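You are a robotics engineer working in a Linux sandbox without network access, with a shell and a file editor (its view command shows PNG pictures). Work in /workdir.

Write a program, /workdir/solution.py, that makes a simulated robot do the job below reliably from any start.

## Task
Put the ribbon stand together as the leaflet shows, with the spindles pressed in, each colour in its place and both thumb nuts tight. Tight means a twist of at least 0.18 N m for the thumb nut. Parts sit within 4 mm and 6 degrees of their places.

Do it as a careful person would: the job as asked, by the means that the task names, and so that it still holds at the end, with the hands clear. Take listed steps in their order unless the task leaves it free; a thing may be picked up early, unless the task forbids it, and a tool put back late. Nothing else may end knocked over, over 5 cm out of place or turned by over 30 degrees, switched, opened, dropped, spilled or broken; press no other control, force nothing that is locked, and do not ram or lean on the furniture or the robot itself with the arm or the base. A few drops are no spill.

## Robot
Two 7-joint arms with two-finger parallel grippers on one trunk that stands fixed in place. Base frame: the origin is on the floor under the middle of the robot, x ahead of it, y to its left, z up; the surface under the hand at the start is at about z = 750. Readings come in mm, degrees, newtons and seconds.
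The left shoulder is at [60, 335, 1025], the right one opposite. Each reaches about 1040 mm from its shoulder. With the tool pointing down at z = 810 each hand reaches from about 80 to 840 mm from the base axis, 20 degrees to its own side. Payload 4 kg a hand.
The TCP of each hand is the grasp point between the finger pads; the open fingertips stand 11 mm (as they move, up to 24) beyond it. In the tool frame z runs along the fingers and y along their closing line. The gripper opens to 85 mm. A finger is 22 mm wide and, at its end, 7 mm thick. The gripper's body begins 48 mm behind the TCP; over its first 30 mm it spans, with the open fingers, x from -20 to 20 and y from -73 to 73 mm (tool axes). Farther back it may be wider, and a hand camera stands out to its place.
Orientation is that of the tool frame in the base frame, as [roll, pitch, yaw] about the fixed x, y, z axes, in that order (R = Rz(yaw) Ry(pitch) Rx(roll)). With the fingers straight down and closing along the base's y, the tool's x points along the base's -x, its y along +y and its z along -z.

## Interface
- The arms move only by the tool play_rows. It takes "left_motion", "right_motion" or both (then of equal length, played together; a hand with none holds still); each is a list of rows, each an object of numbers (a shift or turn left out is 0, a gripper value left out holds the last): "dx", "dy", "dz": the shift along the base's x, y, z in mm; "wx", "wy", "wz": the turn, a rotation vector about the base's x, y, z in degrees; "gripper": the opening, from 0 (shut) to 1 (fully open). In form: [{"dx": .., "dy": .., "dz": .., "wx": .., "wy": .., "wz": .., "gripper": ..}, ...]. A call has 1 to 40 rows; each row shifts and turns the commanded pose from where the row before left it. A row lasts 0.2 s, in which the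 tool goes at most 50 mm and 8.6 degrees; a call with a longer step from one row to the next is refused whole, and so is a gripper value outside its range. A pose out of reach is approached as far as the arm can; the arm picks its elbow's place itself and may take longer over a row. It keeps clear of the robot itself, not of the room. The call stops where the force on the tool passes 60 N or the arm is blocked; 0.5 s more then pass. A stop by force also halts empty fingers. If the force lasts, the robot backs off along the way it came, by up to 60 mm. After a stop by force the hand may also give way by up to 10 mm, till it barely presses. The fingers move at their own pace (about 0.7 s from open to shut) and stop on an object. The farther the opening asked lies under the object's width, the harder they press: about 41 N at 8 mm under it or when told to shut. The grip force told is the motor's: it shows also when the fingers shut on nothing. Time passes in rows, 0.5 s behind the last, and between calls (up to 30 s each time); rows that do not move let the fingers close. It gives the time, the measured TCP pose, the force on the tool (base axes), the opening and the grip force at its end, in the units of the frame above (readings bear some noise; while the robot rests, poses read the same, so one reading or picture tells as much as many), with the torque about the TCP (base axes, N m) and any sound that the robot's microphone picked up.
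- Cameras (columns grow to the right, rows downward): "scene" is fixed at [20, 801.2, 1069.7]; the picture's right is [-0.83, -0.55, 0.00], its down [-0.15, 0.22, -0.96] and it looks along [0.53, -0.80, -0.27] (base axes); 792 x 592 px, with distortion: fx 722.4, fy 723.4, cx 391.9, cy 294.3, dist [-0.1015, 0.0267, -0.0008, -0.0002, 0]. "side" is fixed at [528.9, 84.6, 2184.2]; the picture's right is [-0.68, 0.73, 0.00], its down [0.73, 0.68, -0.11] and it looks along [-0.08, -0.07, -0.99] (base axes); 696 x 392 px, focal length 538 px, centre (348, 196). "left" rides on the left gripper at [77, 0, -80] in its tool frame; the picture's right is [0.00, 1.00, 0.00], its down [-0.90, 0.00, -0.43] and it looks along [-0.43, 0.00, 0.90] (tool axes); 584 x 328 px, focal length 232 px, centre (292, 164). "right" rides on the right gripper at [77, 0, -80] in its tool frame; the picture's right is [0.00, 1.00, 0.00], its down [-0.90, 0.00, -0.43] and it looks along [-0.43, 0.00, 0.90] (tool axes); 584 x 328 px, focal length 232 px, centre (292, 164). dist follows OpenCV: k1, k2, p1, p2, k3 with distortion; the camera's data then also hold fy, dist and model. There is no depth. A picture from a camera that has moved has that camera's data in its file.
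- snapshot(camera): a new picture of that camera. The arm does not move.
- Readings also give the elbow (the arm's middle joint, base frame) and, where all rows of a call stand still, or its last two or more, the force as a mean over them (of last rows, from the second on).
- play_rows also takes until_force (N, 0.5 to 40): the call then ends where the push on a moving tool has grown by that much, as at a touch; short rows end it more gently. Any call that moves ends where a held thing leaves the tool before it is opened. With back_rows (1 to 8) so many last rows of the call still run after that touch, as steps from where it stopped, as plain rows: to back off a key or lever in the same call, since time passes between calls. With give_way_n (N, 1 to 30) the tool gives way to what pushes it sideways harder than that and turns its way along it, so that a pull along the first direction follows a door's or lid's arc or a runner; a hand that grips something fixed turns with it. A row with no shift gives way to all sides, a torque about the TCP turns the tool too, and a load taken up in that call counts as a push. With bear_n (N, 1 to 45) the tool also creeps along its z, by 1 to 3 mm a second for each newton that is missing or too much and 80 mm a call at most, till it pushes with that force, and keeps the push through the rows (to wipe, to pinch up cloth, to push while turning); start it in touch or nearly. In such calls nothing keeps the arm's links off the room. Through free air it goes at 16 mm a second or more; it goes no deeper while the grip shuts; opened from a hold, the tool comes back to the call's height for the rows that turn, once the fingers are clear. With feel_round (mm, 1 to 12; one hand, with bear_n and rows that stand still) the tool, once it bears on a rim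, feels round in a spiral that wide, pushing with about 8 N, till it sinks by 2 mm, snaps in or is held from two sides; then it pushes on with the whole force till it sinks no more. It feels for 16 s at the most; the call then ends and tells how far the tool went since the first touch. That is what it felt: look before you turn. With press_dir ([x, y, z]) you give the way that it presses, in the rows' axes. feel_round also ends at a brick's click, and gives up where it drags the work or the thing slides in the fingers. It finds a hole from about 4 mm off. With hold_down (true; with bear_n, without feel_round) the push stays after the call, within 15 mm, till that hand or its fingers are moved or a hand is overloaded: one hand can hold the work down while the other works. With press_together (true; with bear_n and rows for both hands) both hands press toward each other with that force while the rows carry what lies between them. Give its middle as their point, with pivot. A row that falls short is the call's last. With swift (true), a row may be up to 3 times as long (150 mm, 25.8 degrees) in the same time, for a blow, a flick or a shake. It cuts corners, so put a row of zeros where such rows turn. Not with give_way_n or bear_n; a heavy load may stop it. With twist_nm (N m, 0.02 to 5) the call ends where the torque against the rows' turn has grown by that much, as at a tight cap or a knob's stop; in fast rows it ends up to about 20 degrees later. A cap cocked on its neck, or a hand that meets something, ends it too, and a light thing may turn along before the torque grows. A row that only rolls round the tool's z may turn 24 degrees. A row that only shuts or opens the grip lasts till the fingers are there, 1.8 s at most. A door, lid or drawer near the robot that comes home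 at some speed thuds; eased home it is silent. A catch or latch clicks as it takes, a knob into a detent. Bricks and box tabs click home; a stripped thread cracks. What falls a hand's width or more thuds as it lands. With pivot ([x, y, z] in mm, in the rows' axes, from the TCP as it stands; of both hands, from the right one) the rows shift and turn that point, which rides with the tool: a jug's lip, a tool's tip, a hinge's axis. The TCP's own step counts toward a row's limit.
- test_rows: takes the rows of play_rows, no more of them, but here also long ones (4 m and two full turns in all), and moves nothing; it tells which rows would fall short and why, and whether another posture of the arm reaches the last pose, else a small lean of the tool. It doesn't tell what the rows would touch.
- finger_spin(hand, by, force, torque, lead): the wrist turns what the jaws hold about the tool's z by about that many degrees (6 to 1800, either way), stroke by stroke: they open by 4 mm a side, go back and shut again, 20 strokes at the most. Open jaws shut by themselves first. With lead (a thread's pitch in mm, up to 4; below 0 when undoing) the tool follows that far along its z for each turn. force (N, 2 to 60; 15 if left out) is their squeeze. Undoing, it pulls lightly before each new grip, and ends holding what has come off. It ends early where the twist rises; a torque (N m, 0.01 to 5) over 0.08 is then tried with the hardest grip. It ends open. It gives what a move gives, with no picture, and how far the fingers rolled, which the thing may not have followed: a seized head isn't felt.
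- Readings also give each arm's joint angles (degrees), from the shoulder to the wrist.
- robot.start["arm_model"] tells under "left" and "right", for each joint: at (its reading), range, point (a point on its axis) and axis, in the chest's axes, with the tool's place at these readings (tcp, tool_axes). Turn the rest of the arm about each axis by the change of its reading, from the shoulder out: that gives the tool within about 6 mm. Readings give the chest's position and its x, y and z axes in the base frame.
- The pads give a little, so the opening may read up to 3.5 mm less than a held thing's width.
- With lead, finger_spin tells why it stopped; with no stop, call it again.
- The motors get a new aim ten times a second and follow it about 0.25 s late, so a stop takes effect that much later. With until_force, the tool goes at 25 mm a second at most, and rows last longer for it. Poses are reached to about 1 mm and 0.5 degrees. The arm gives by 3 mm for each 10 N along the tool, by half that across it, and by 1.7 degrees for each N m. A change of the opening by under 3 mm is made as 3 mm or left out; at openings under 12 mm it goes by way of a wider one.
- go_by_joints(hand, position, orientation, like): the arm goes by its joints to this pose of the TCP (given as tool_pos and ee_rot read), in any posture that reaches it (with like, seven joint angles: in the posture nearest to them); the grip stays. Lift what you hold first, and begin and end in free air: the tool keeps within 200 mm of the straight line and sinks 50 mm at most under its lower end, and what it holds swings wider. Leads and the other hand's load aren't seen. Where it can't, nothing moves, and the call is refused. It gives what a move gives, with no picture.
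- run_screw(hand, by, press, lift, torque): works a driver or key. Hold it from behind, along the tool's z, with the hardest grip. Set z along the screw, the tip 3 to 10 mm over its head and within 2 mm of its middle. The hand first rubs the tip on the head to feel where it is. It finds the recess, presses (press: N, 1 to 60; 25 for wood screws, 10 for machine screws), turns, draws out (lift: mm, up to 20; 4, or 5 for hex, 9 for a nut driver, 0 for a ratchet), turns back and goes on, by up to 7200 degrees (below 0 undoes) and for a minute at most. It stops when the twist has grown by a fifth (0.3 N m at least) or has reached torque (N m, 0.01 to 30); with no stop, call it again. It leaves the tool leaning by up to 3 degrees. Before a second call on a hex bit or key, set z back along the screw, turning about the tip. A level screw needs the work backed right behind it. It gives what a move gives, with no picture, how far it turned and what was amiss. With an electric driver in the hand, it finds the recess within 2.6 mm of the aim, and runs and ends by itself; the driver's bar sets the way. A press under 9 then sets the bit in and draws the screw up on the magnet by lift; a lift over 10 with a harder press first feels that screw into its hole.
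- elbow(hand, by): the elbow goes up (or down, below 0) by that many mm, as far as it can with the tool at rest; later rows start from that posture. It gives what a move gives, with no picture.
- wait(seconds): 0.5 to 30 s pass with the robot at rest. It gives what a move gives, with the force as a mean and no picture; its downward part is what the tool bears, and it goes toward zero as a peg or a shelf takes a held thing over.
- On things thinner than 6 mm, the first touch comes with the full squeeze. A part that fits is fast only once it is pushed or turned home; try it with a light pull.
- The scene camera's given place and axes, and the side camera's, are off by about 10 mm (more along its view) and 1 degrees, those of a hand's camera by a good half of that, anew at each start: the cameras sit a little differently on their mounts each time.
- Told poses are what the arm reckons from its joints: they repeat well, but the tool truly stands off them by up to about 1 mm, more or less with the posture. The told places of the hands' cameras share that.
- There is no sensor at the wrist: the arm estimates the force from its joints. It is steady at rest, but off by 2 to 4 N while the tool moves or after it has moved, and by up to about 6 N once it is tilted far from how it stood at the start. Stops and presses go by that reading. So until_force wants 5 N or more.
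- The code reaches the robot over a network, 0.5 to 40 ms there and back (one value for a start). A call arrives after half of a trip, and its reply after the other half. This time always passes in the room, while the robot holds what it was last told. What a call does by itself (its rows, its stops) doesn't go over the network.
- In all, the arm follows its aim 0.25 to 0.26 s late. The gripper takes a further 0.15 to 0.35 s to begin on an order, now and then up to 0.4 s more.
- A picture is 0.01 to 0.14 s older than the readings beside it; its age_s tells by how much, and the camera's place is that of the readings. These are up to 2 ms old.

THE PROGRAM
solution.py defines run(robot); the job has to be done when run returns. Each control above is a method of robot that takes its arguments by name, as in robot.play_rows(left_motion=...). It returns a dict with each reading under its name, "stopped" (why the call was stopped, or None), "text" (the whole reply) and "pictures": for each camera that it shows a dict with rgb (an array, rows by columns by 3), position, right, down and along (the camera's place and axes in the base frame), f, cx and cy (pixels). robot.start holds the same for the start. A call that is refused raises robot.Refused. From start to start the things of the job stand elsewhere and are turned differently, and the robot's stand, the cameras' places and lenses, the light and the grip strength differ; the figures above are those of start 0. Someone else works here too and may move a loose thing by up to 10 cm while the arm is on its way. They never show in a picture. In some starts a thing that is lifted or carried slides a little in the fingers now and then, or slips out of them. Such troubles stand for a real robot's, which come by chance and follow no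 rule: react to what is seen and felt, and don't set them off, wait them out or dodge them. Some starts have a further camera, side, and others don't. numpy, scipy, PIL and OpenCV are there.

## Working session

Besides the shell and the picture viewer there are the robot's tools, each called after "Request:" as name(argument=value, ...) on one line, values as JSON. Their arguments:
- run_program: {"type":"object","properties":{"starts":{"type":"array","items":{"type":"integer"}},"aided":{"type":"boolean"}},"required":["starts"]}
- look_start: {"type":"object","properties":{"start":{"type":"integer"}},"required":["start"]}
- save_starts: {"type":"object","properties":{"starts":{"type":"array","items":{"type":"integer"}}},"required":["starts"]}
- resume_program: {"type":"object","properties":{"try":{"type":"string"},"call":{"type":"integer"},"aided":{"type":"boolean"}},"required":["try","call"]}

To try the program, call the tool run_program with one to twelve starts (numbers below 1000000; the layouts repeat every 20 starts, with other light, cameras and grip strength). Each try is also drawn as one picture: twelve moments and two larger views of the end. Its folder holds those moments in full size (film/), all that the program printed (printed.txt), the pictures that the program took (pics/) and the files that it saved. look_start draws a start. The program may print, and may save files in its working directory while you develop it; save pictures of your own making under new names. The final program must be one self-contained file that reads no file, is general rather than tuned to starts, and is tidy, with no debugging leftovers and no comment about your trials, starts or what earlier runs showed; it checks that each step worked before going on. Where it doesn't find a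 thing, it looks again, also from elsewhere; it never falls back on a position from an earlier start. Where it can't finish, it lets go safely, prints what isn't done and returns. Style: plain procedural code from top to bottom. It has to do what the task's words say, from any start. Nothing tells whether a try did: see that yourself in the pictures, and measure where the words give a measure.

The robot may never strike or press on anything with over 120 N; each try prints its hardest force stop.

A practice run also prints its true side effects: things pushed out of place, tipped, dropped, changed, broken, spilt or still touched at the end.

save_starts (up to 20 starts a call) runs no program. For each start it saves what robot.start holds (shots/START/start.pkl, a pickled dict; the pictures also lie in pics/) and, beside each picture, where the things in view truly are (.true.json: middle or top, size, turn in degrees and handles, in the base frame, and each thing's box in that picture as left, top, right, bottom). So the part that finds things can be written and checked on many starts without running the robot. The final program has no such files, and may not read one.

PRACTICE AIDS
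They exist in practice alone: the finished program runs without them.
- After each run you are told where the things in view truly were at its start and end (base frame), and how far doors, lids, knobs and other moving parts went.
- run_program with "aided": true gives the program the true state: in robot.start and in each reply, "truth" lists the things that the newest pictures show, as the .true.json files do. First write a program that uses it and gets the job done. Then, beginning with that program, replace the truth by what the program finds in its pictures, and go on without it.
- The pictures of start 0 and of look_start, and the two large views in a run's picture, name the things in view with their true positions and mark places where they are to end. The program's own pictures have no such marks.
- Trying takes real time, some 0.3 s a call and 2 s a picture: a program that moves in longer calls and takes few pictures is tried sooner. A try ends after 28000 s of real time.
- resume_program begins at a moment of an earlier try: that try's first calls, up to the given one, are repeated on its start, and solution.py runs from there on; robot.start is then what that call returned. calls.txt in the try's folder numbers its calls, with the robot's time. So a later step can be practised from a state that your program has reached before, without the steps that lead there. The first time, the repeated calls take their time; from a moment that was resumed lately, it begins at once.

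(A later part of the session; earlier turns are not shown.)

View /workdir/v/scene4.png

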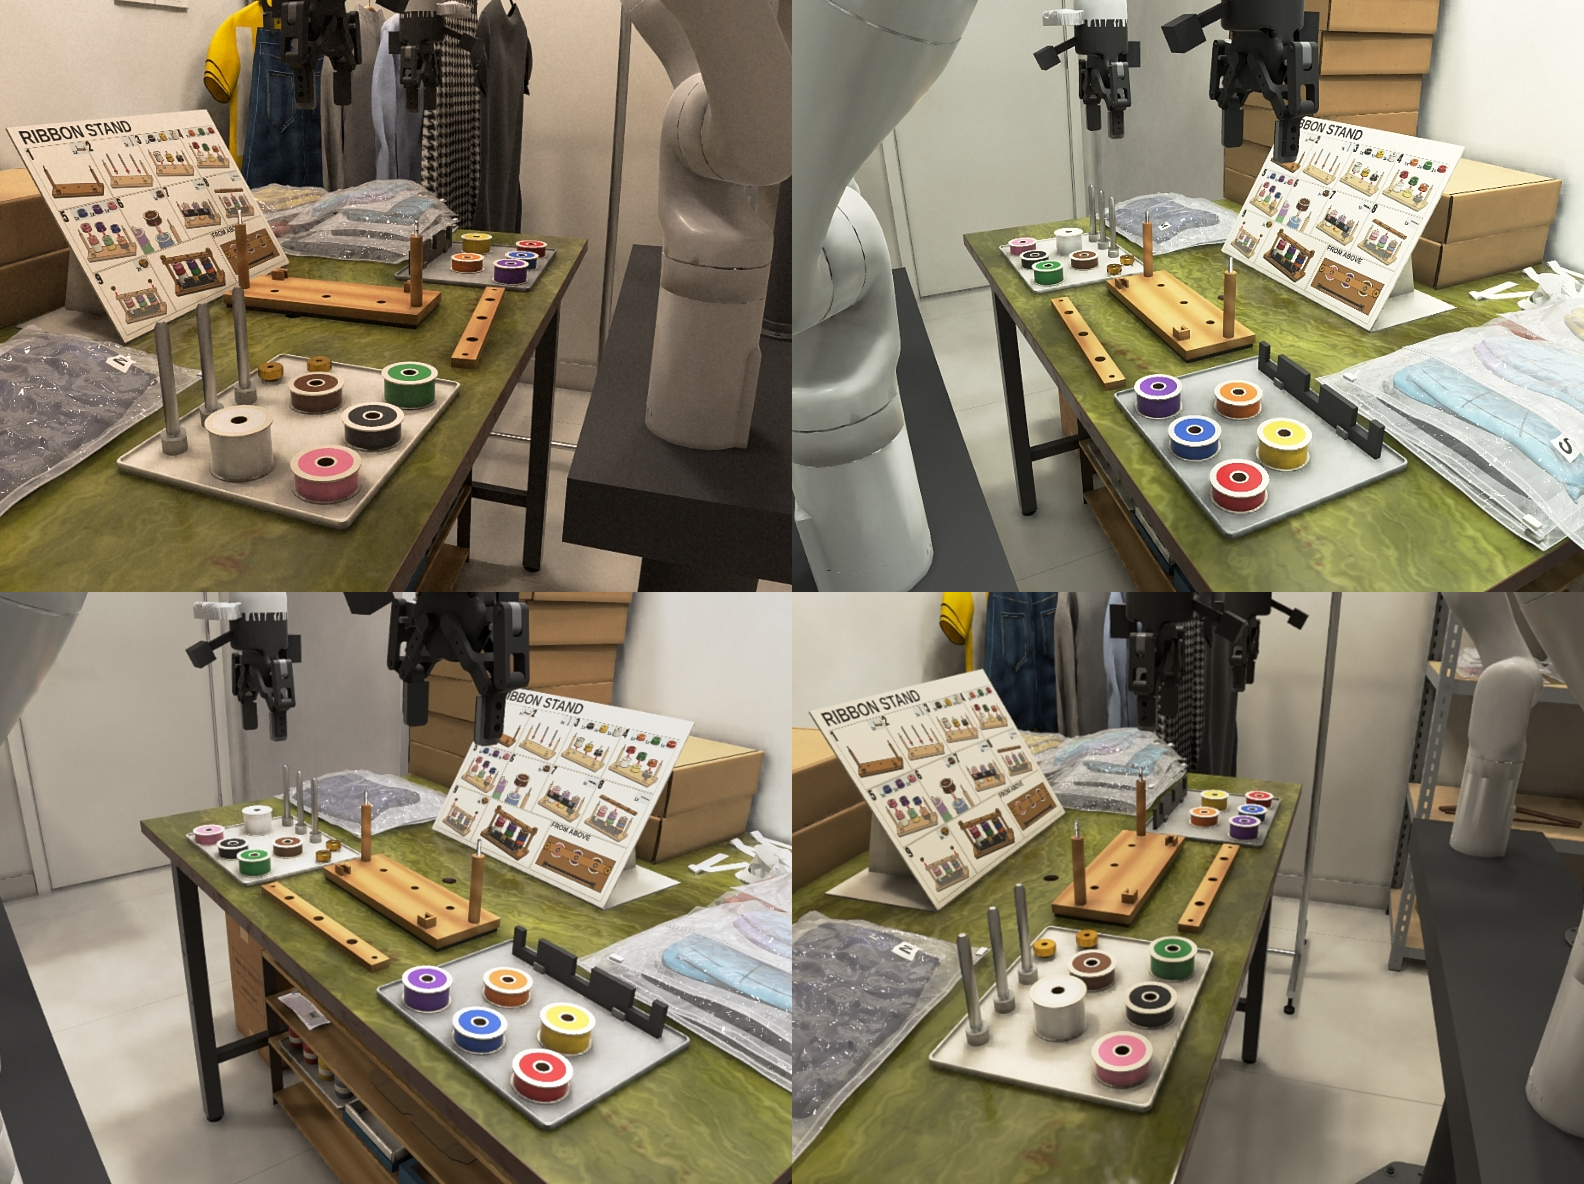

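View /workdir/v/scene12.png

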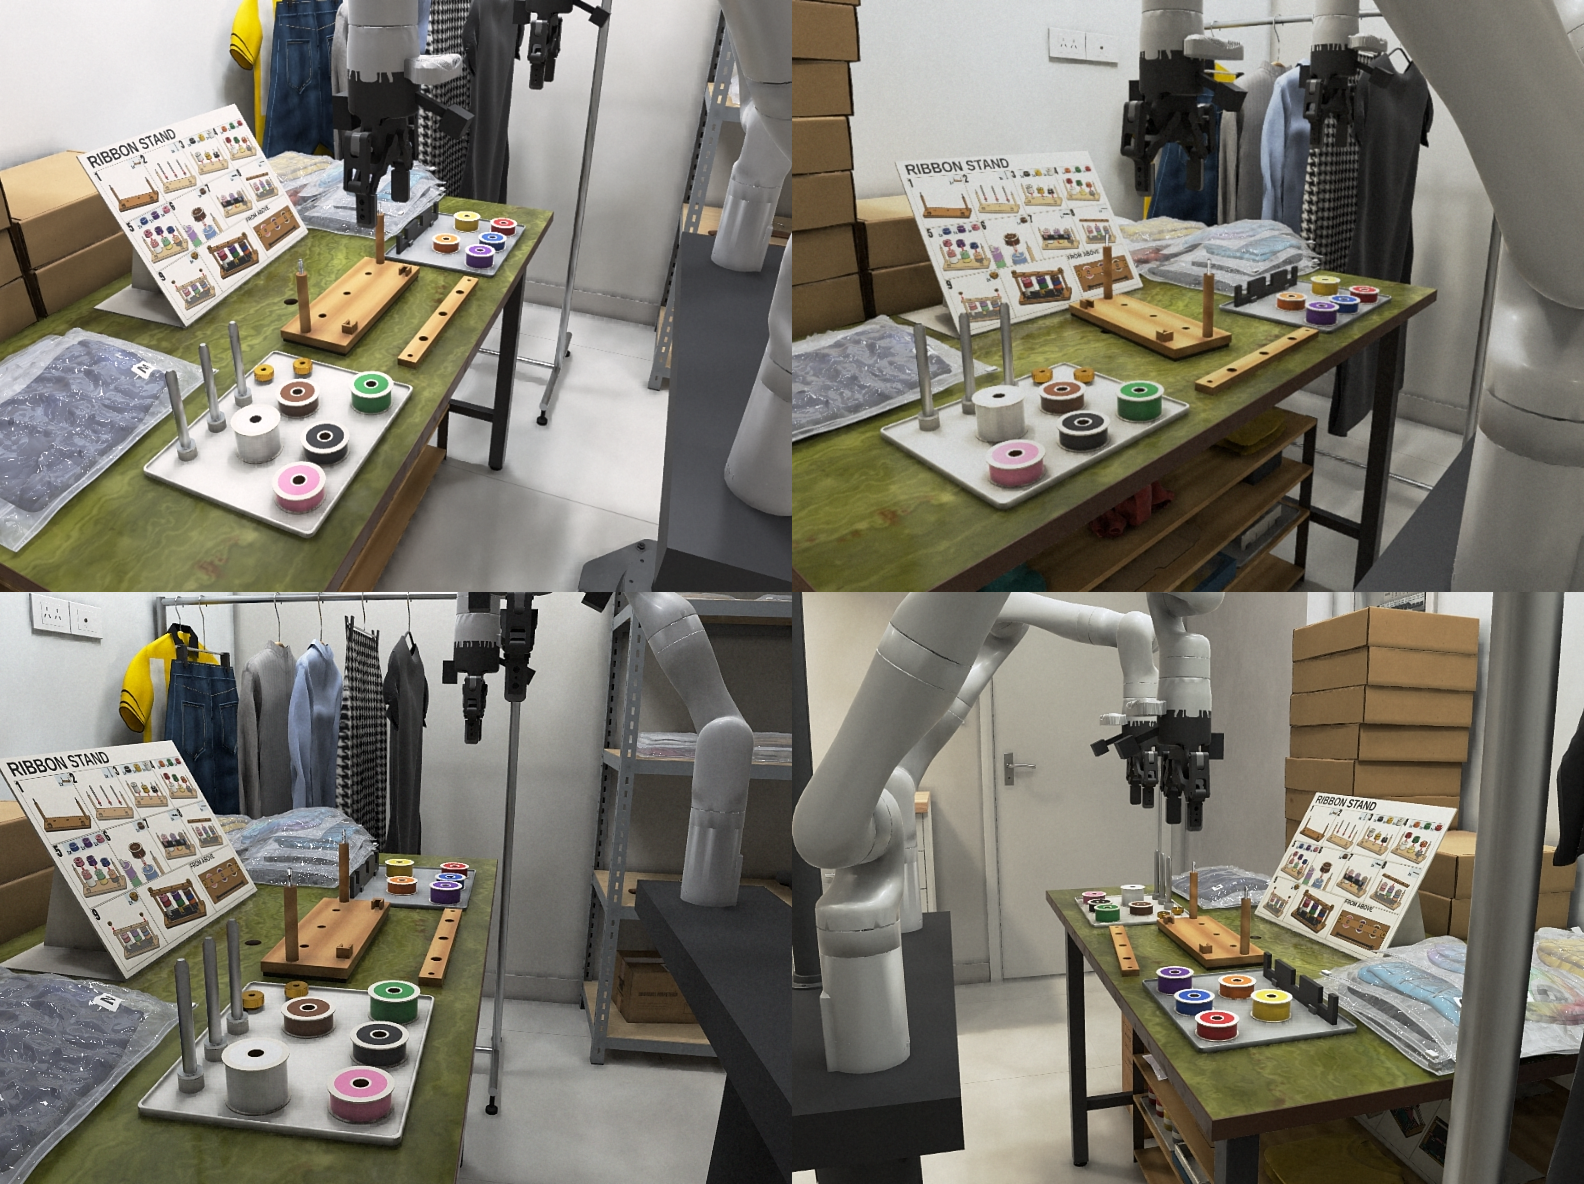

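```bash
cd /workdir; cat > t1.py <<'E'
import pickle,numpy as np,cv2
d=pickle.load(open('shots/0/start.pkl','rb'))
def ray(p,u,v):
    K=np.array([[p['f'],0,p['cx']],[0,p.get('fy',p['f']),p['cy']],[0,0,1]])
    x,y=cv2.undistortPoints(np.array([[[u,v]]],float),K,p.get('dist',np.zeros(5)))[0,0]
    r=p['right']*x+p['down']*y+p['along']; return p['position'],r/np.linalg.norm(r)
def tri(rs):
    A=sum(np.eye(3)-np.outer(r,r) for o,r in rs); b=sum((np.eye(3)-np.outer(r,r))@o for o,r in rs); return np.linalg.solve(A,b)
P=d['pictures']
def onz(p,u,v,z):
    o,r=ray(p,u,v); return o+r*(z-o[2])/r[2]
print(onz(P['scene'],197,334,750),onz(P['scene'],381,267,750),onz(P['side'],217,239,750),onz(P['side'],328,343,750))
print(tri([ray(P['scene'],310,112),ray(P['side'],139,318)]))
E
python3 t1.py; python3 -c "
import cv2
a=cv2.imread('/workdir/shots/0/pics/000_side.png'); cv2.imwrite('/workdir/v/a.png',cv2.resize(a,None,fx=2,fy=2,interpolation=cv2.INTER_CUBIC))"
```

```text
[773.74048346 156.58747516 750.        ] [ 789.29125285 -323.45372652  750.        ] [ 734.90867511 -198.98676386  750.        ] [731.13606694 201.45545699 750.        ]
[ 883.60321715 -169.47645848 1050.0060753 ]
```

View /workdir/v/a.png

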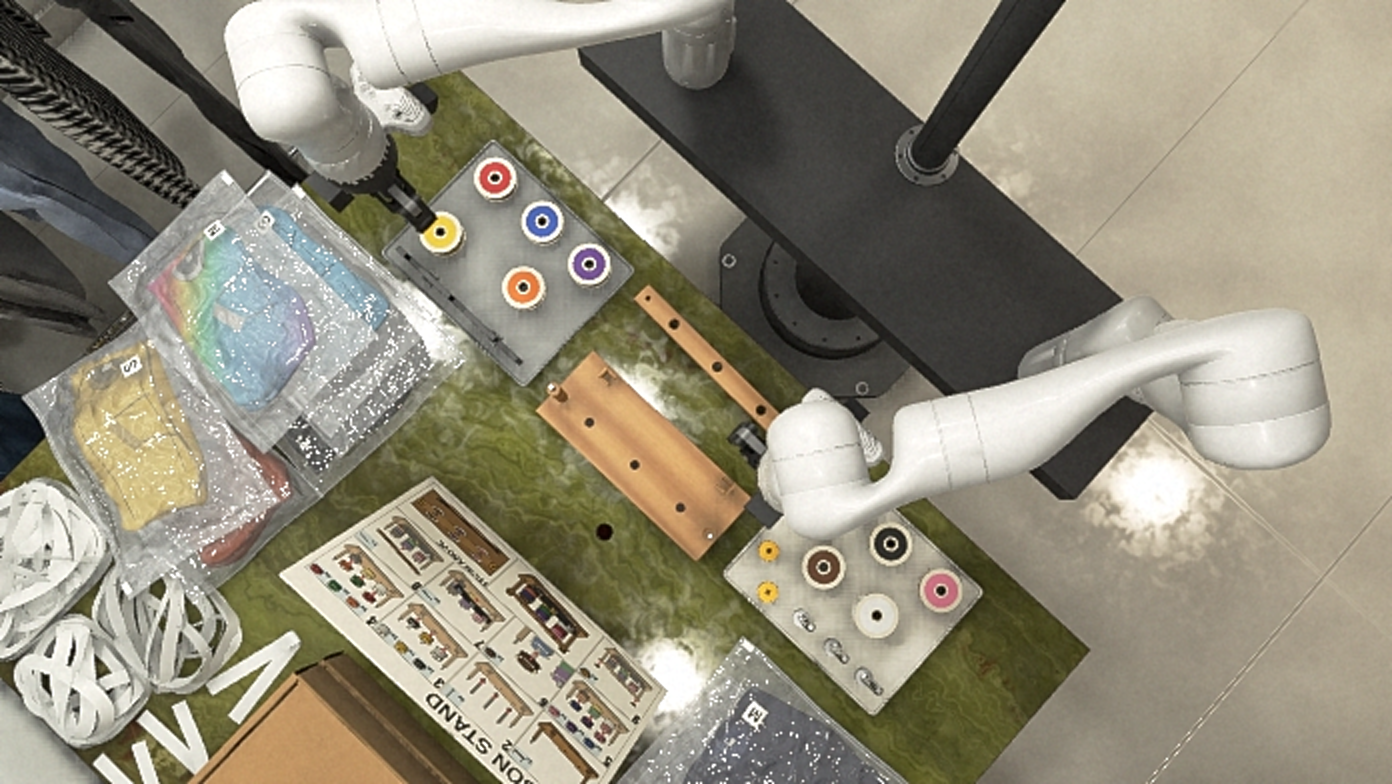

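```bash
cd /workdir; cat > lib0.py <<'E'
import numpy as np, cv2, pickle, math
from scipy.spatial.transform import Rotation as Rot
S={}
DOWN=np.diag([-1.,1.,-1.])
def Rz(a): return Rot.from_euler('z',a,degrees=True).as_matrix()
def Ry(a): return Rot.from_euler('y',a,degrees=True).as_matrix()
def note(r):
    S['r']=r; return r
def pose(h):
    r=S['r']; return np.array(r[h+'_tool_pos'],float), Rot.from_euler('xyz',r[h+'_ee_rot'],degrees=True).as_matrix()
def rows_to(p0,R0,p,R,step=45,turn=8,g=None):
    d=np.array(p)-p0; w=Rot.from_matrix(R@R0.T).as_rotvec(degrees=True)
    n=max(1,math.ceil(np.linalg.norm(d)/step),math.ceil(np.linalg.norm(w)/turn))
    row=dict(zip(['dx','dy','dz','wx','wy','wz'],map(float,list(d/n)+list(w/n))))
    if g is not None: row['gripper']=g
    return [dict(row) for _ in range(n)]
def move(robot,h,p,R,**k):
    p0,R0=pose(h); rows=rows_to(p0,R0,p,R,**k)
    for i in range(0,len(rows),40):
        r=note(robot.play_rows(**{h+'_motion':rows[i:i+40]}))
    q,Q=pose(h)
    print(h,'->',np.round(p,1),'err',np.round(q-p,1),np.round(Rot.from_matrix(Q@R.T).as_rotvec(degrees=True),1),r['stopped'],list(r.get('pictures',{})),r[h+'_joint angles'])
    return r
E
cat lib0.py > solution.py; cat >> solution.py <<'E'
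def run(robot):
    note(robot.start)
    shots=[]
    def snap(c):
        r=robot.snapshot(camera=c); shots.append(r['pictures'][c]); return r
    R=Ry(-34.5)@DOWN
    n=np.array([-.866,0,.5]); up=np.array([.5,0,.866])
    first=True
    for s in (250,150,55):
        for y in ((130,0,-130) if s!=150 else (-130,0,130)):
            cam=np.array([735,y,750])+up*s+n*155
            p=cam-R@np.array([77,0,-80])
            r=move(robot,'left',p,R)
            if first: print(r['text']); print(r.keys())
            r=snap('left')
            if first: print(r['text']); print(r.keys())
            first=False
    move(robot,'left',[650,-130,1000],R)
    move(robot,'left',[560,0,960],DOWN); snap('left')
    move(robot,'left',[560,110,930],DOWN); snap('left')
    move(robot,'left',[480,110,830],DOWN); snap('left')
    move(robot,'left',[480,110,930],DOWN)
    move(robot,'left',[540,330,930],DOWN); snap('left')
    move(robot,'left',[490,200,840],DOWN); snap('left')
    move(robot,'left',[490,200,1000],DOWN)
    move(robot,'right',[560,-315,900],DOWN); snap('right')
    move(robot,'right',[480,-315,850],DOWN); snap('right')
    snap('scene')
    pickle.dump(shots,open('shots.pkl','wb'))
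E
```

```text
(no output)
```

Request:
run_program(starts=[0], aided=true)

```text
start 0: the program ran to its end; ended at 31 s after 36 calls; force stops 0; side effects: none; picture: runs/002_start0/film.png
truly, at the start (base frame, mm): ribbon stand base middle [515.0, 0.0, 818.0], turned -90.0 degrees; white ribbon spool middle [462.0, 359.0, 775.0], turned -90.0 degrees; red ribbon spool middle [380.0, -403.0, 764.0], turned -90.0 degrees; pink ribbon spool middle [380.0, 403.0, 764.0], turned -90.0 degrees; yellow ribbon spool middle [484.0, -402.0, 768.0], turned 109.0 degrees; green ribbon spool middle [380.0, 227.0, 768.0], turned -90.0 degrees; purple ribbon spool middle [380.0, -227.0, 768.0], turned -90.0 degrees; black ribbon spool middle [380.0, 315.0, 764.0], turned -90.0 degrees; orange ribbon spool middle [462.0, -271.0, 764.0], turned -90.0 degrees; blue ribbon spool middle [380.0, -315.0, 764.0], turned -90.0 degrees; brown ribbon spool middle [462.0, 271.0, 764.0], turned -90.0 degrees; ribbon guide middle [538.0, -315.0, 774.0], turned -90.0 degrees; top bar middle [362.0, -10.0, 756.0], turned -92.0 degrees; spindle middle [530.0, 405.0, 813.0], turned -90.0 degrees; spindle middle [530.0, 350.0, 813.0], turned -90.0 degrees; spindle middle [530.0, 295.0, 813.0], turned -90.0 degrees
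truly, at the end (base frame, mm): ribbon stand base middle [515.0, 0.0, 818.0], turned -90.0 degrees; white ribbon spool middle [462.0, 359.0, 775.0], turned -90.0 degrees; red ribbon spool middle [380.0, -403.0, 764.0], turned -90.0 degrees; pink ribbon spool middle [380.0, 403.0, 764.0], turned -90.0 degrees; yellow ribbon spool middle [484.0, -402.0, 768.0], turned 109.0 degrees; green ribbon spool middle [380.0, 227.0, 768.0], turned -90.0 degrees; purple ribbon spool middle [380.0, -227.0, 768.0], turned -90.0 degrees; black ribbon spool middle [380.0, 315.0, 764.0], turned -90.0 degrees; orange ribbon spool middle [462.0, -271.0, 764.0], turned -90.0 degrees; blue ribbon spool middle [380.0, -315.0, 764.0], turned -90.0 degrees; brown ribbon spool middle [462.0, 271.0, 764.0], turned -90.0 degrees; ribbon guide middle [538.0, -315.0, 774.0], turned -90.0 degrees; top bar middle [362.0, -10.0, 756.0], turned -92.0 degrees; spindle middle [530.0, 405.0, 813.0], turned -90.0 degrees; spindle middle [530.0, 350.0, 813.0], turned -90.0 degrees; spindle middle [530.0, 295.0, 813.0], turned -90.0 degrees
t_force', 'left_torque', 'left_opening', 'left_finger_force', 'left_joint angles', 'left_elbow', 'right_tool_pos', 'right_ee_rot', 'right_ft_force', 'right_torque', 'right_opening', 'right_finger_force', 'right_joint angles', 'right_elbow', "left joints allow a turn about the tool's z of", 'chest position', 'chest axes', 'truth', 'pictures'])
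taken
dict_keys(['stopped', 'text', 'taken', 'truth', 'pictures'])
left -> [ 834.5    0.  1021.7] err [-0.5 -0.4  0.2] [0.2 0.1 0. ] None [] [27.0, 64.5, -18.0, 13.5, 34.6, 73.1, 148.1]
left -> [ 834.5 -130.  1021.7] err [ -1.6 109.   -0.5] [-0.2 -0.4 -0. ] None [] [30.1, 69.4, -15.9, 2.3, 33.0, 77.9, 150.2]
left -> [ 784.5 -130.   935.1] err [-0.4  0.6 -0.2] [-0.1 -0.1 -0.1] None [] [39.2, 74.5, -13.1, 6.5, 35.5, 72.8, 137.7]
left -> [784.5   0.  935.1] err [ 0.4 -0.7 -0.9] [-0.2  0.  -0.1] None [] [25.9, 54.4, -13.0, 51.9, 37.3, 48.8, 130.6]
left -> [784.5 130.  935.1] err [-0.1  0.   1.1] [0.2 0.  0.3] None [] [12.8, 46.4, -14.8, 68.7, 37.7, 38.2, 135.3]
left -> [737.  130.  852.8] err [-0.1 -0.6 -0.2] [-0.1  0.2 -0.2] None [] [18.6, 46.6, -5.2, 84.7, 44.8, 22.0, 120.9]
left -> [737.    0.  852.8] err [0.8 2.9 0.6] [-0.  -0.1 -0.1] None [] [30.7, 53.0, -4.7, 70.0, 41.5, 33.6, 117.1]
left -> [ 737.  -130.   852.8] err [-0.  -1.4  0.6] [-0.   0.1  0. ] None [] [40.1, 65.5, -7.6, 41.9, 38.2, 51.6, 119.6]
left -> [ 650 -130 1000] err [-0.9  1.3 -1.3] [ 0.1  0.1 -0. ] None [] [44.1, 47.7, -9.1, 52.8, 37.3, 60.6, 117.9]
left -> [560   0 960] err [-0.5 -2.6  2.5] [-0.2 -0.4 -0. ] None [] [23.8, 45.4, -22.8, 56.8, 16.3, 80.1, 137.0]
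left -> [560 110 930] err [ 1.3  0.4 -1.3] [0.5 0.  0.1] None [] [11.8, 39.9, -22.3, 73.9, 15.5, 69.4, 145.0]
left -> [480 110 830] err [-0.3  0.8 -0.2] [-0.2  0.3  0.2] None [] [13.3, 39.2, -21.7, 97.6, 18.2, 47.0, 136.7]
left -> [480 110 930] err [0.3 0.1 0.2] [-0.2 -0.1 -0. ] None [] [11.7, 30.8, -24.3, 90.5, 13.7, 61.5, 140.5]
left -> [540 330 930] err [-0.3  0.  -0.3] [-0.2  0.  -0.1] None [] [-14.7, 31.3, -22.6, 89.3, 12.9, 62.0, 169.1]
left -> [490 200 840] err [ 0.  -1.2 -0.2] [0.4 0.  0. ] None [] [2.9, 35.6, -21.2, 102.0, 17.6, 45.8, 147.2]
left -> [ 490  200 1000] err [-0.7  0.8  0.2] [-0.1  0.1  0. ] None [] [-0.8, 23.6, -25.3, 87.9, 10.3, 70.9, 153.9]
right -> [ 560 -315  900] err [-0.1 -0.2 -0.7] [-0.1  0.1 -0.1] None [] [35.1, 44.0, 59.1, 89.6, -39.5, 69.4, -148.7]
right -> [ 480 -315  850] err [0.2 0.8 1. ] [-0.  -0.1  0. ] None [] [40.0, 40.0, 58.4, 109.3, -41.9, 55.1, -141.7]
```

```bash
cd /workdir; ls runs/002_start0 runs/002_start0/pics; head -c 3500 runs/002_start0/printed.txt; echo; head -8 runs/002_start0/calls.txt; python3 -c "
import pickle,cv2,numpy as np
s=pickle.load(open('runs/002_start0/shots.pkl','rb'))
ims=[cv2.resize(cv2.rotate(p['rgb'][...,::-1],cv2.ROTATE_180),None,fx=2.6,fy=2.6,interpolation=cv2.INTER_CUBIC) for p in s]
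for i,a in enumerate(ims): cv2.imwrite(f'v/e{i}.png',a)
"
```

```text
runs/002_start0:
calls.txt
film
film.png
pics
printed.txt
shots.pkl
solution.py

runs/002_start0/pics:
000_left.json
000_left.png
000_right.json
000_right.png
000_scene.json
000_scene.png
000_side.json
000_side.png
002_left.json
002_left.png
004_left.json
004_left.png
006_left.json
006_left.png
009_left.json
009_left.png
011_left.json
011_left.png
013_left.json
013_left.png
015_left.json
015_left.png
018_left.json
018_left.png
020_left.json
020_left.png
024_left.json
024_left.png
026_left.json
026_left.png
029_left.json
029_left.png
032_left.json
032_left.png
034_left.json
034_left.png
038_right.json
038_right.png
040_right.json
040_right.png
041_scene.json
041_scene.png
left -> [ 834.5  130.  1021.7] err [-0.3 -0.1 -0.2] [ 0.1  0.1 -0. ] None [] [11.3, 50.9, -21.0, 44.2, 33.4, 56.6, 148.6]
clock: 2.4
left_tool_pos: [834.2, 129.9, 1021.5]
left_ee_rot: [179.9, 34.4, 179.9]
left_ft_force: [-1.6, 0.8, -1.1]
left_torque: [-0.21, -0.35, -0.03]
left_opening: 85.1
left_finger_force: 0.0
left_joint angles: [11.3, 50.9, -21.0, 44.2, 33.4, 56.6, 148.6]
left_elbow: [379.9, 271.9, 1292.1]
right_tool_pos: [497.7, -374.1, 1069.8]
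right_ee_rot: [-180.0, 0.1, 180.0]
right_ft_force: [-0.2, 0.2, 0.1]
right_torque: [-0.11, -0.08, 0.08]
right_opening: 85.1
right_finger_force: 0.0
right_joint angles: [37.1, 27.5, 69.3, 82.3, -25.7, 87.4, -149.0]
right_elbow: [224.9, -217.1, 1395.0]
left joints allow a turn about the tool's z of: [30.0, -350.0]
chest position: [0.1, 0.1, 1024.9]
chest axes: [[1.0, 0.0, 0.0001], [0.0, 1.0, 0.0], [-0.0001, 0.0, 1.0]]
dict_keys(['stopped', 'text', 'clock', 'left_tool_pos', 'left_ee_rot', 'left_ft_force', 'left_torque', 'left_opening', 'left_finger_force', 'left_joint angles', 'left_elbow', 'right_tool_pos', 'right_ee_rot', 'right_ft_force', 'right_torque', 'right_opening', 'right_finger_force', 'right_joint angles', 'right_elbow', "left joints allow a turn about the tool's z of", 'chest position', 'chest axes', 'truth', 'pictures'])
taken
dict_keys(['stopped', 'text', 'taken', 'truth', 'pictures'])
left -> [ 834.5    0.  1021.7] err [-0.5 -0.4  0.2] [0.2 0.1 0. ] None [] [27.0, 64.5, -18.0, 13.5, 34.6, 73.1, 148.1]
left -> [ 834.5 -130.  1021.7] err [ -1.6 109.   -0.5] [-0.2 -0.4 -0. ] None [] [30.1, 69.4, -15.9, 2.3, 33.0, 77.9, 150.2]
left -> [ 784.5 -130.   935.1] err [-0.4  0.6 -0.2] [-0.1 -0.1 -0.1] None [] [39.2, 74.5, -13.1, 6.5, 35.5, 72.8, 137.7]
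left -> [784.5   0.  935.1] err [ 0.4 -0.7 -0.9] [-0.2  0.  -0.1] None [] [25.9, 54.4, -13.0, 51.9, 37.3, 48.8, 130.6]
left -> [784.5 130.  935.1] err [-0.1  0.   1.1] [0.2 0.  0.3] None [] [12.8, 46.4, -14.8, 68.7, 37.7, 38.2, 135.3]
left -> [737.  130.  852.8] err [-0.1 -0.6 -0.2] [-0.1  0.2 -0.2] None [] [18.6, 46.6, -5.2, 84.7, 44.8, 22.0, 120.9]
left -> [737.    0.  852.8] err [0.8 2.9 0.6] [-0.  -0.1 -0.1] None [] [30.7, 53.0, -4.7, 70.0, 41.5, 33.6, 117.1]
left -> [ 737.  -130.   852.8] err [-0.  -1.4  0.6] [-0.   0.1  0. ] None [] [40.1, 65.5, -7.6, 41.9, 38.2, 51.6, 119.6]
left -> [ 650 -130 1000] err [-0.9  1.3 -1.3] [ 0.1  0.1 -0. ] None [] [44.1, 47.7, -9.1, 52.8, 37.3, 60.6, 117.9]
left -> [560   0 960] err [-0.5 -2.6  2.5] [-0.2 -0.4 -0. ] None [] [23.8, 45.4, -22.8, 56.8, 16.3, 80.1, 137.0]
left -> [560 110 930] err [ 1.3  0.4 -1.3] [0.5 0.  0.1] None [] [11.8, 39.9, -22.3, 73.9, 15.5, 69.4, 145.0]
left -> [480 110 830] err [-0.3  0.8 -0.2] [-0.2  0.3  0.2] None [] [13.3, 39.2, -21.7, 97.6, 18.2, 47.0, 136.7]
left -> [480 110 930] err [0.3 0.1 0.2] [-0.2 -0.1 -0. ] None [] [11.7, 30.8, -24.3, 90.5, 13.7, 61.5, 140.5]
left -> [540 330 930] err [-0.3  0.  -0.3] [-0.2  0.  -0.1] None [] [-14.7, 31.3, -22.6, 89.3, 12.9, 62.0, 169.1]
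left -> [490 200 840] err [ 0.  -1.2 -0.2] [0.4 0.  0. ] None [] [2.9, 35.6, -21.2, 102.0, 17.6, 45.8, 147.2]
left -> [ 490  200 1000] err [-0.7  0.8  0.2] [-0.1  0.1  0. ] None [] [-0.8, 23.6, -25.3, 87.9, 10.3, 70.9, 153.9]
right -> [ 560 -315  900] err [-0.1 -0.2 -0.7] [-0.1  0.1 -0.1] None [] [35.1, 44.0, 59.1, 89.6, -39.5, 69.4, -148.7]
right -> [ 480 -315  850] err [0.2 0.8 1. ] [-0.  -0.1  0. ] None [] [40.0, 40.0, 58.4, 109.3, -41.9, 55.1, -141.7]

1 2.4 s play_rows
2 2.4 s snapshot
3 3.6 s play_rows
4 3.6 s snapshot
5 4.9 s play_rows
6 5.0 s snapshot
7 6.4 s play_rows
8 6.5 s snapshot
```

View /workdir/v/e0.png

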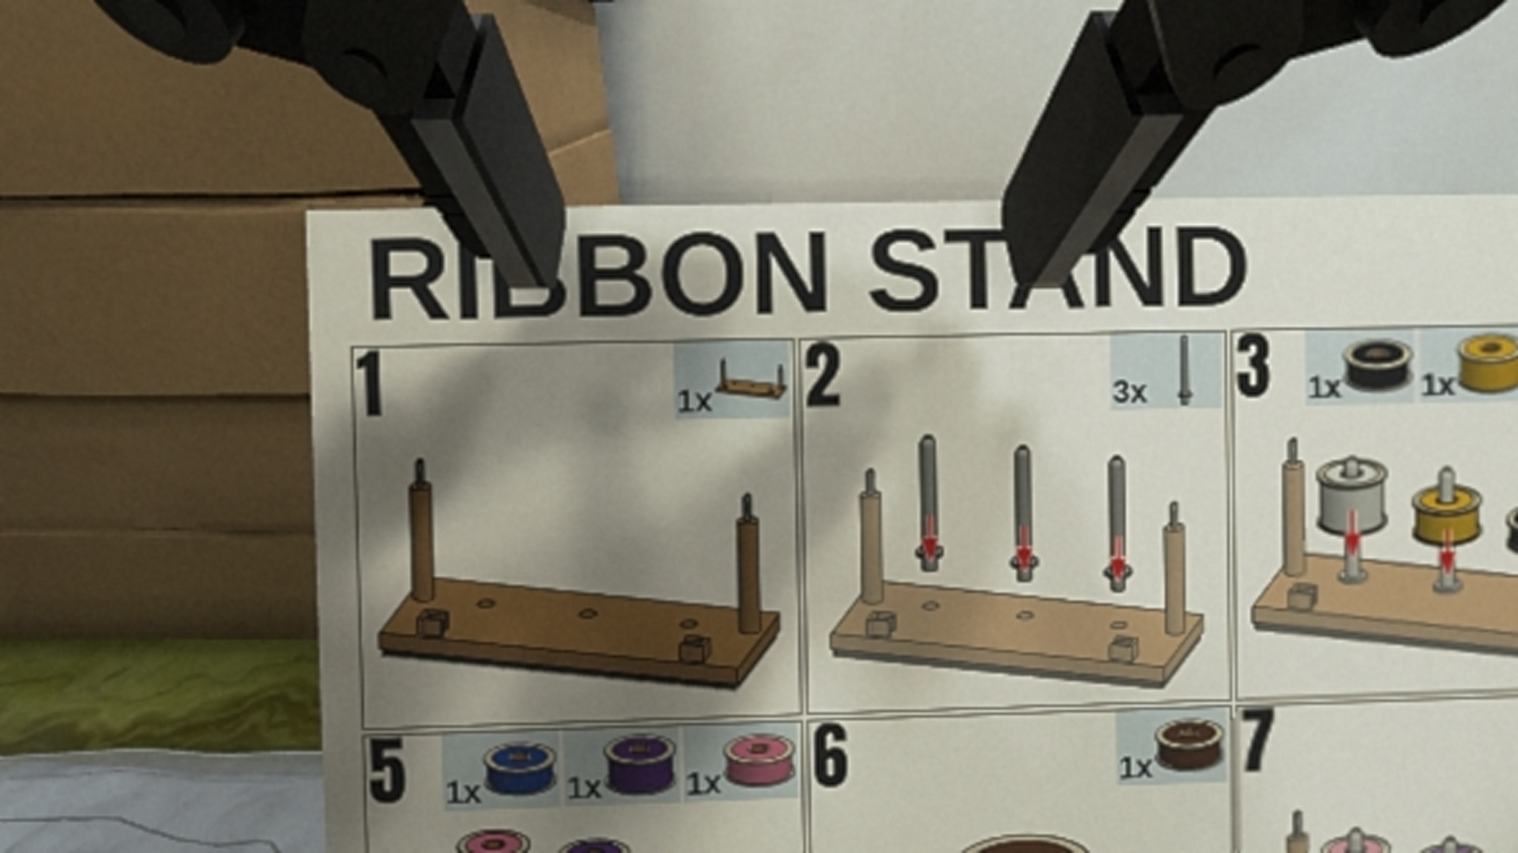

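View /workdir/v/e1.png

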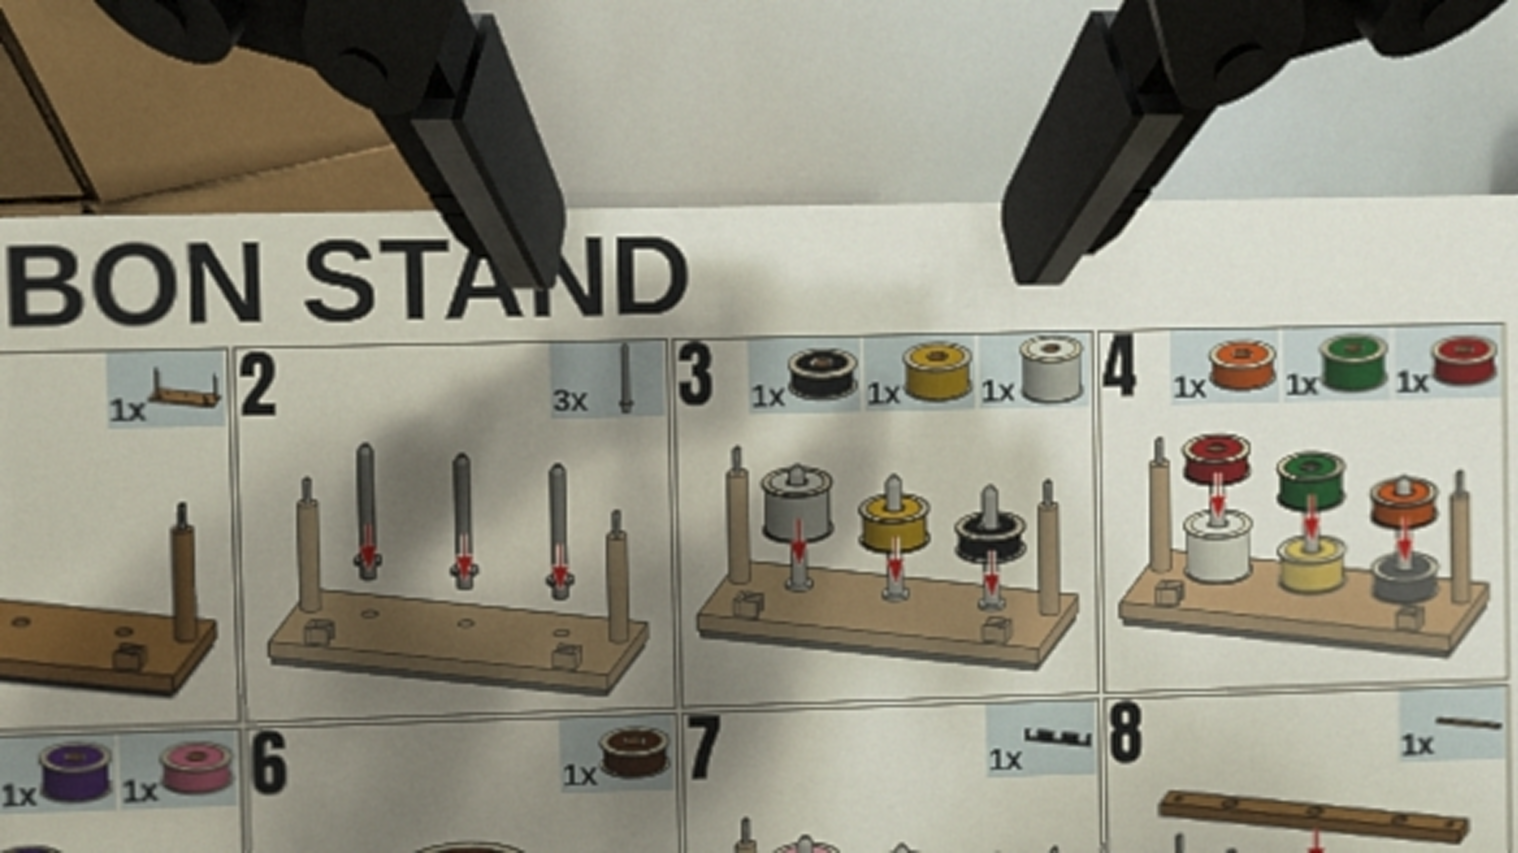

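View /workdir/v/e4.png

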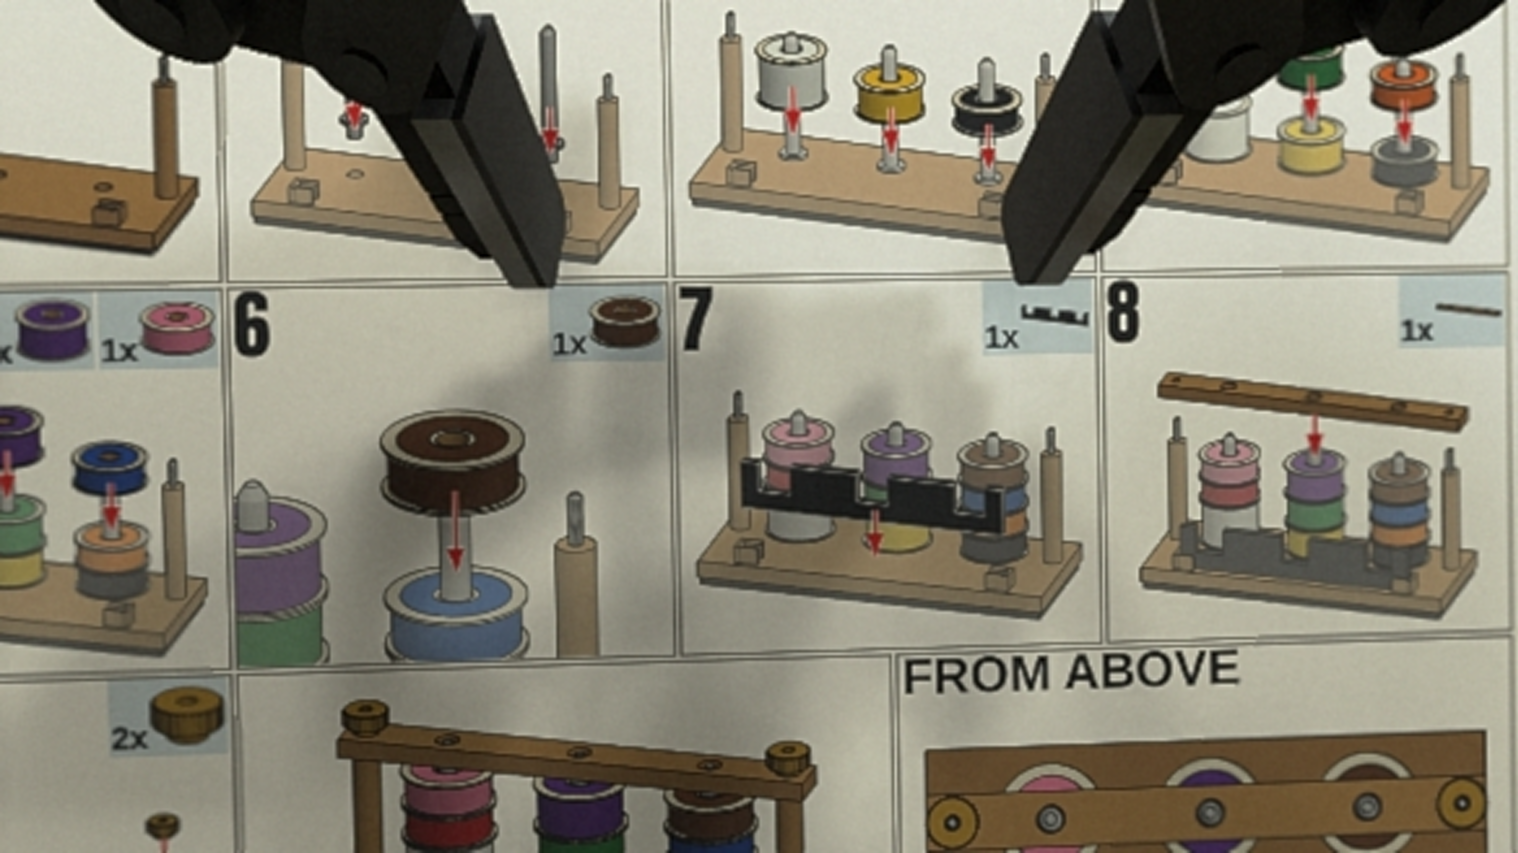

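View /workdir/v/e6.png

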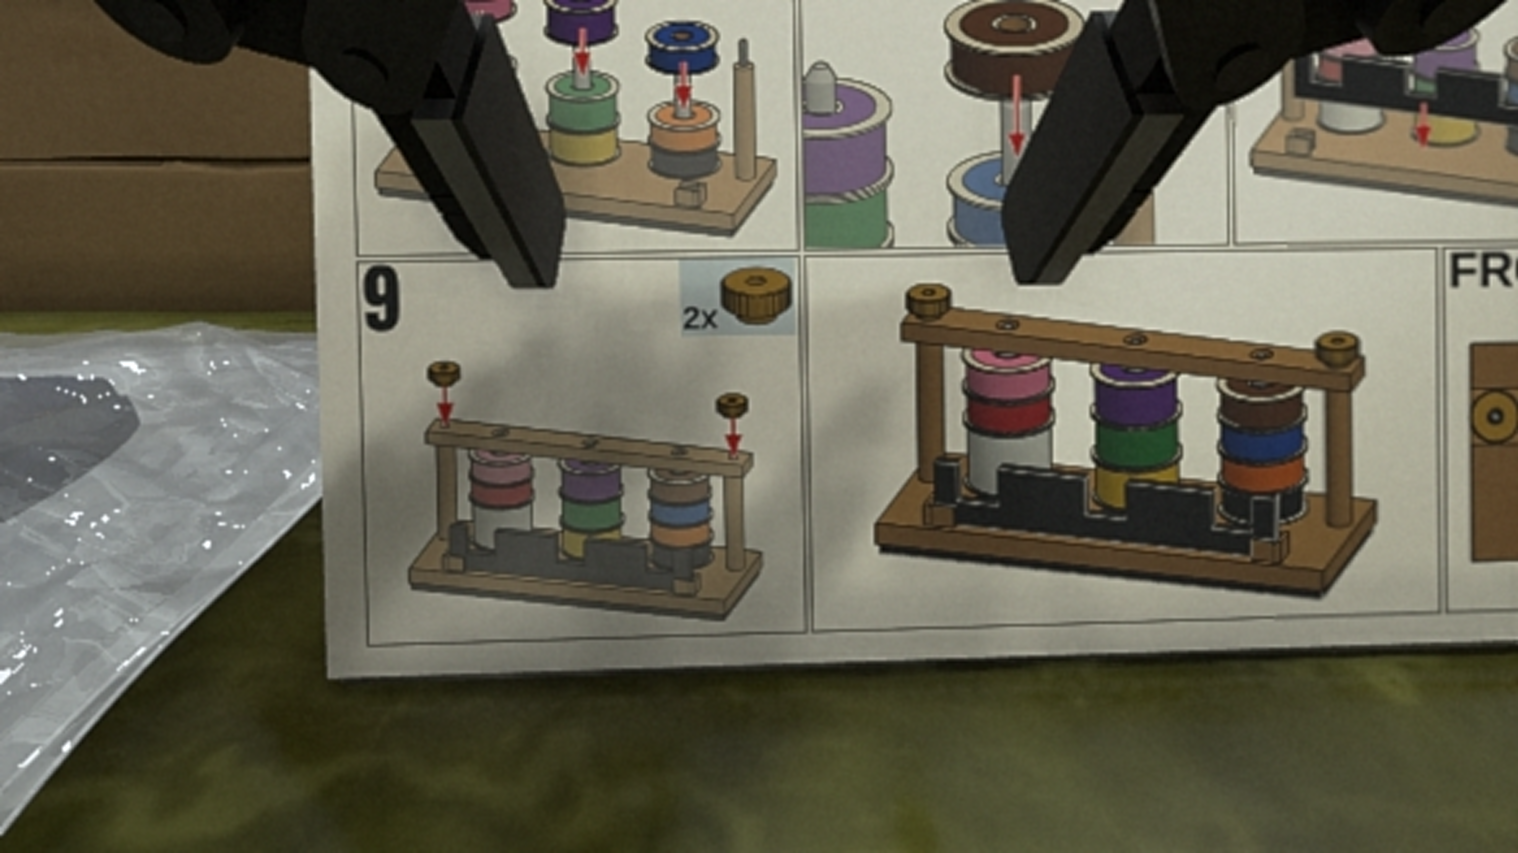

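View /workdir/v/e8.png

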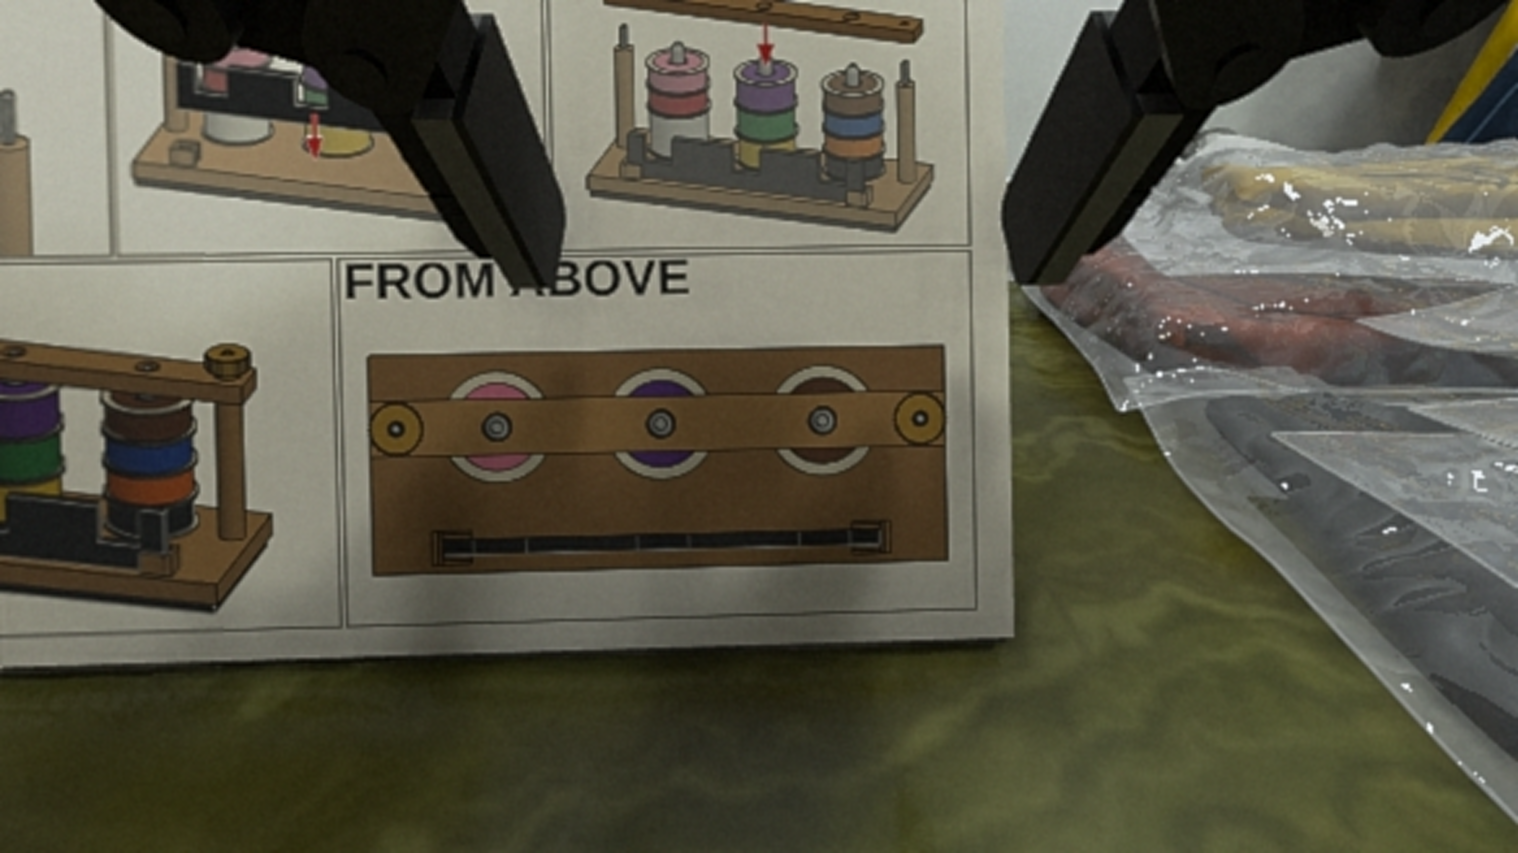

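```bash
cd /workdir; python3 -c "
import pickle,cv2,numpy as np
s=pickle.load(open('runs/002_start0/shots.pkl','rb'))
ims=[cv2.resize(cv2.rotate(p['rgb'][...,::-1],cv2.ROTATE_180),None,fx=1.6,fy=1.6,interpolation=cv2.INTER_CUBIC) for p in s[9:16]]
cv2.imwrite('v/a.png',np.vstack([np.hstack([ims[0],ims[2]]),np.hstack([ims[3],ims[4]]),np.hstack([ims[5],ims[6]])]))
"
```

```text
(no output)
```

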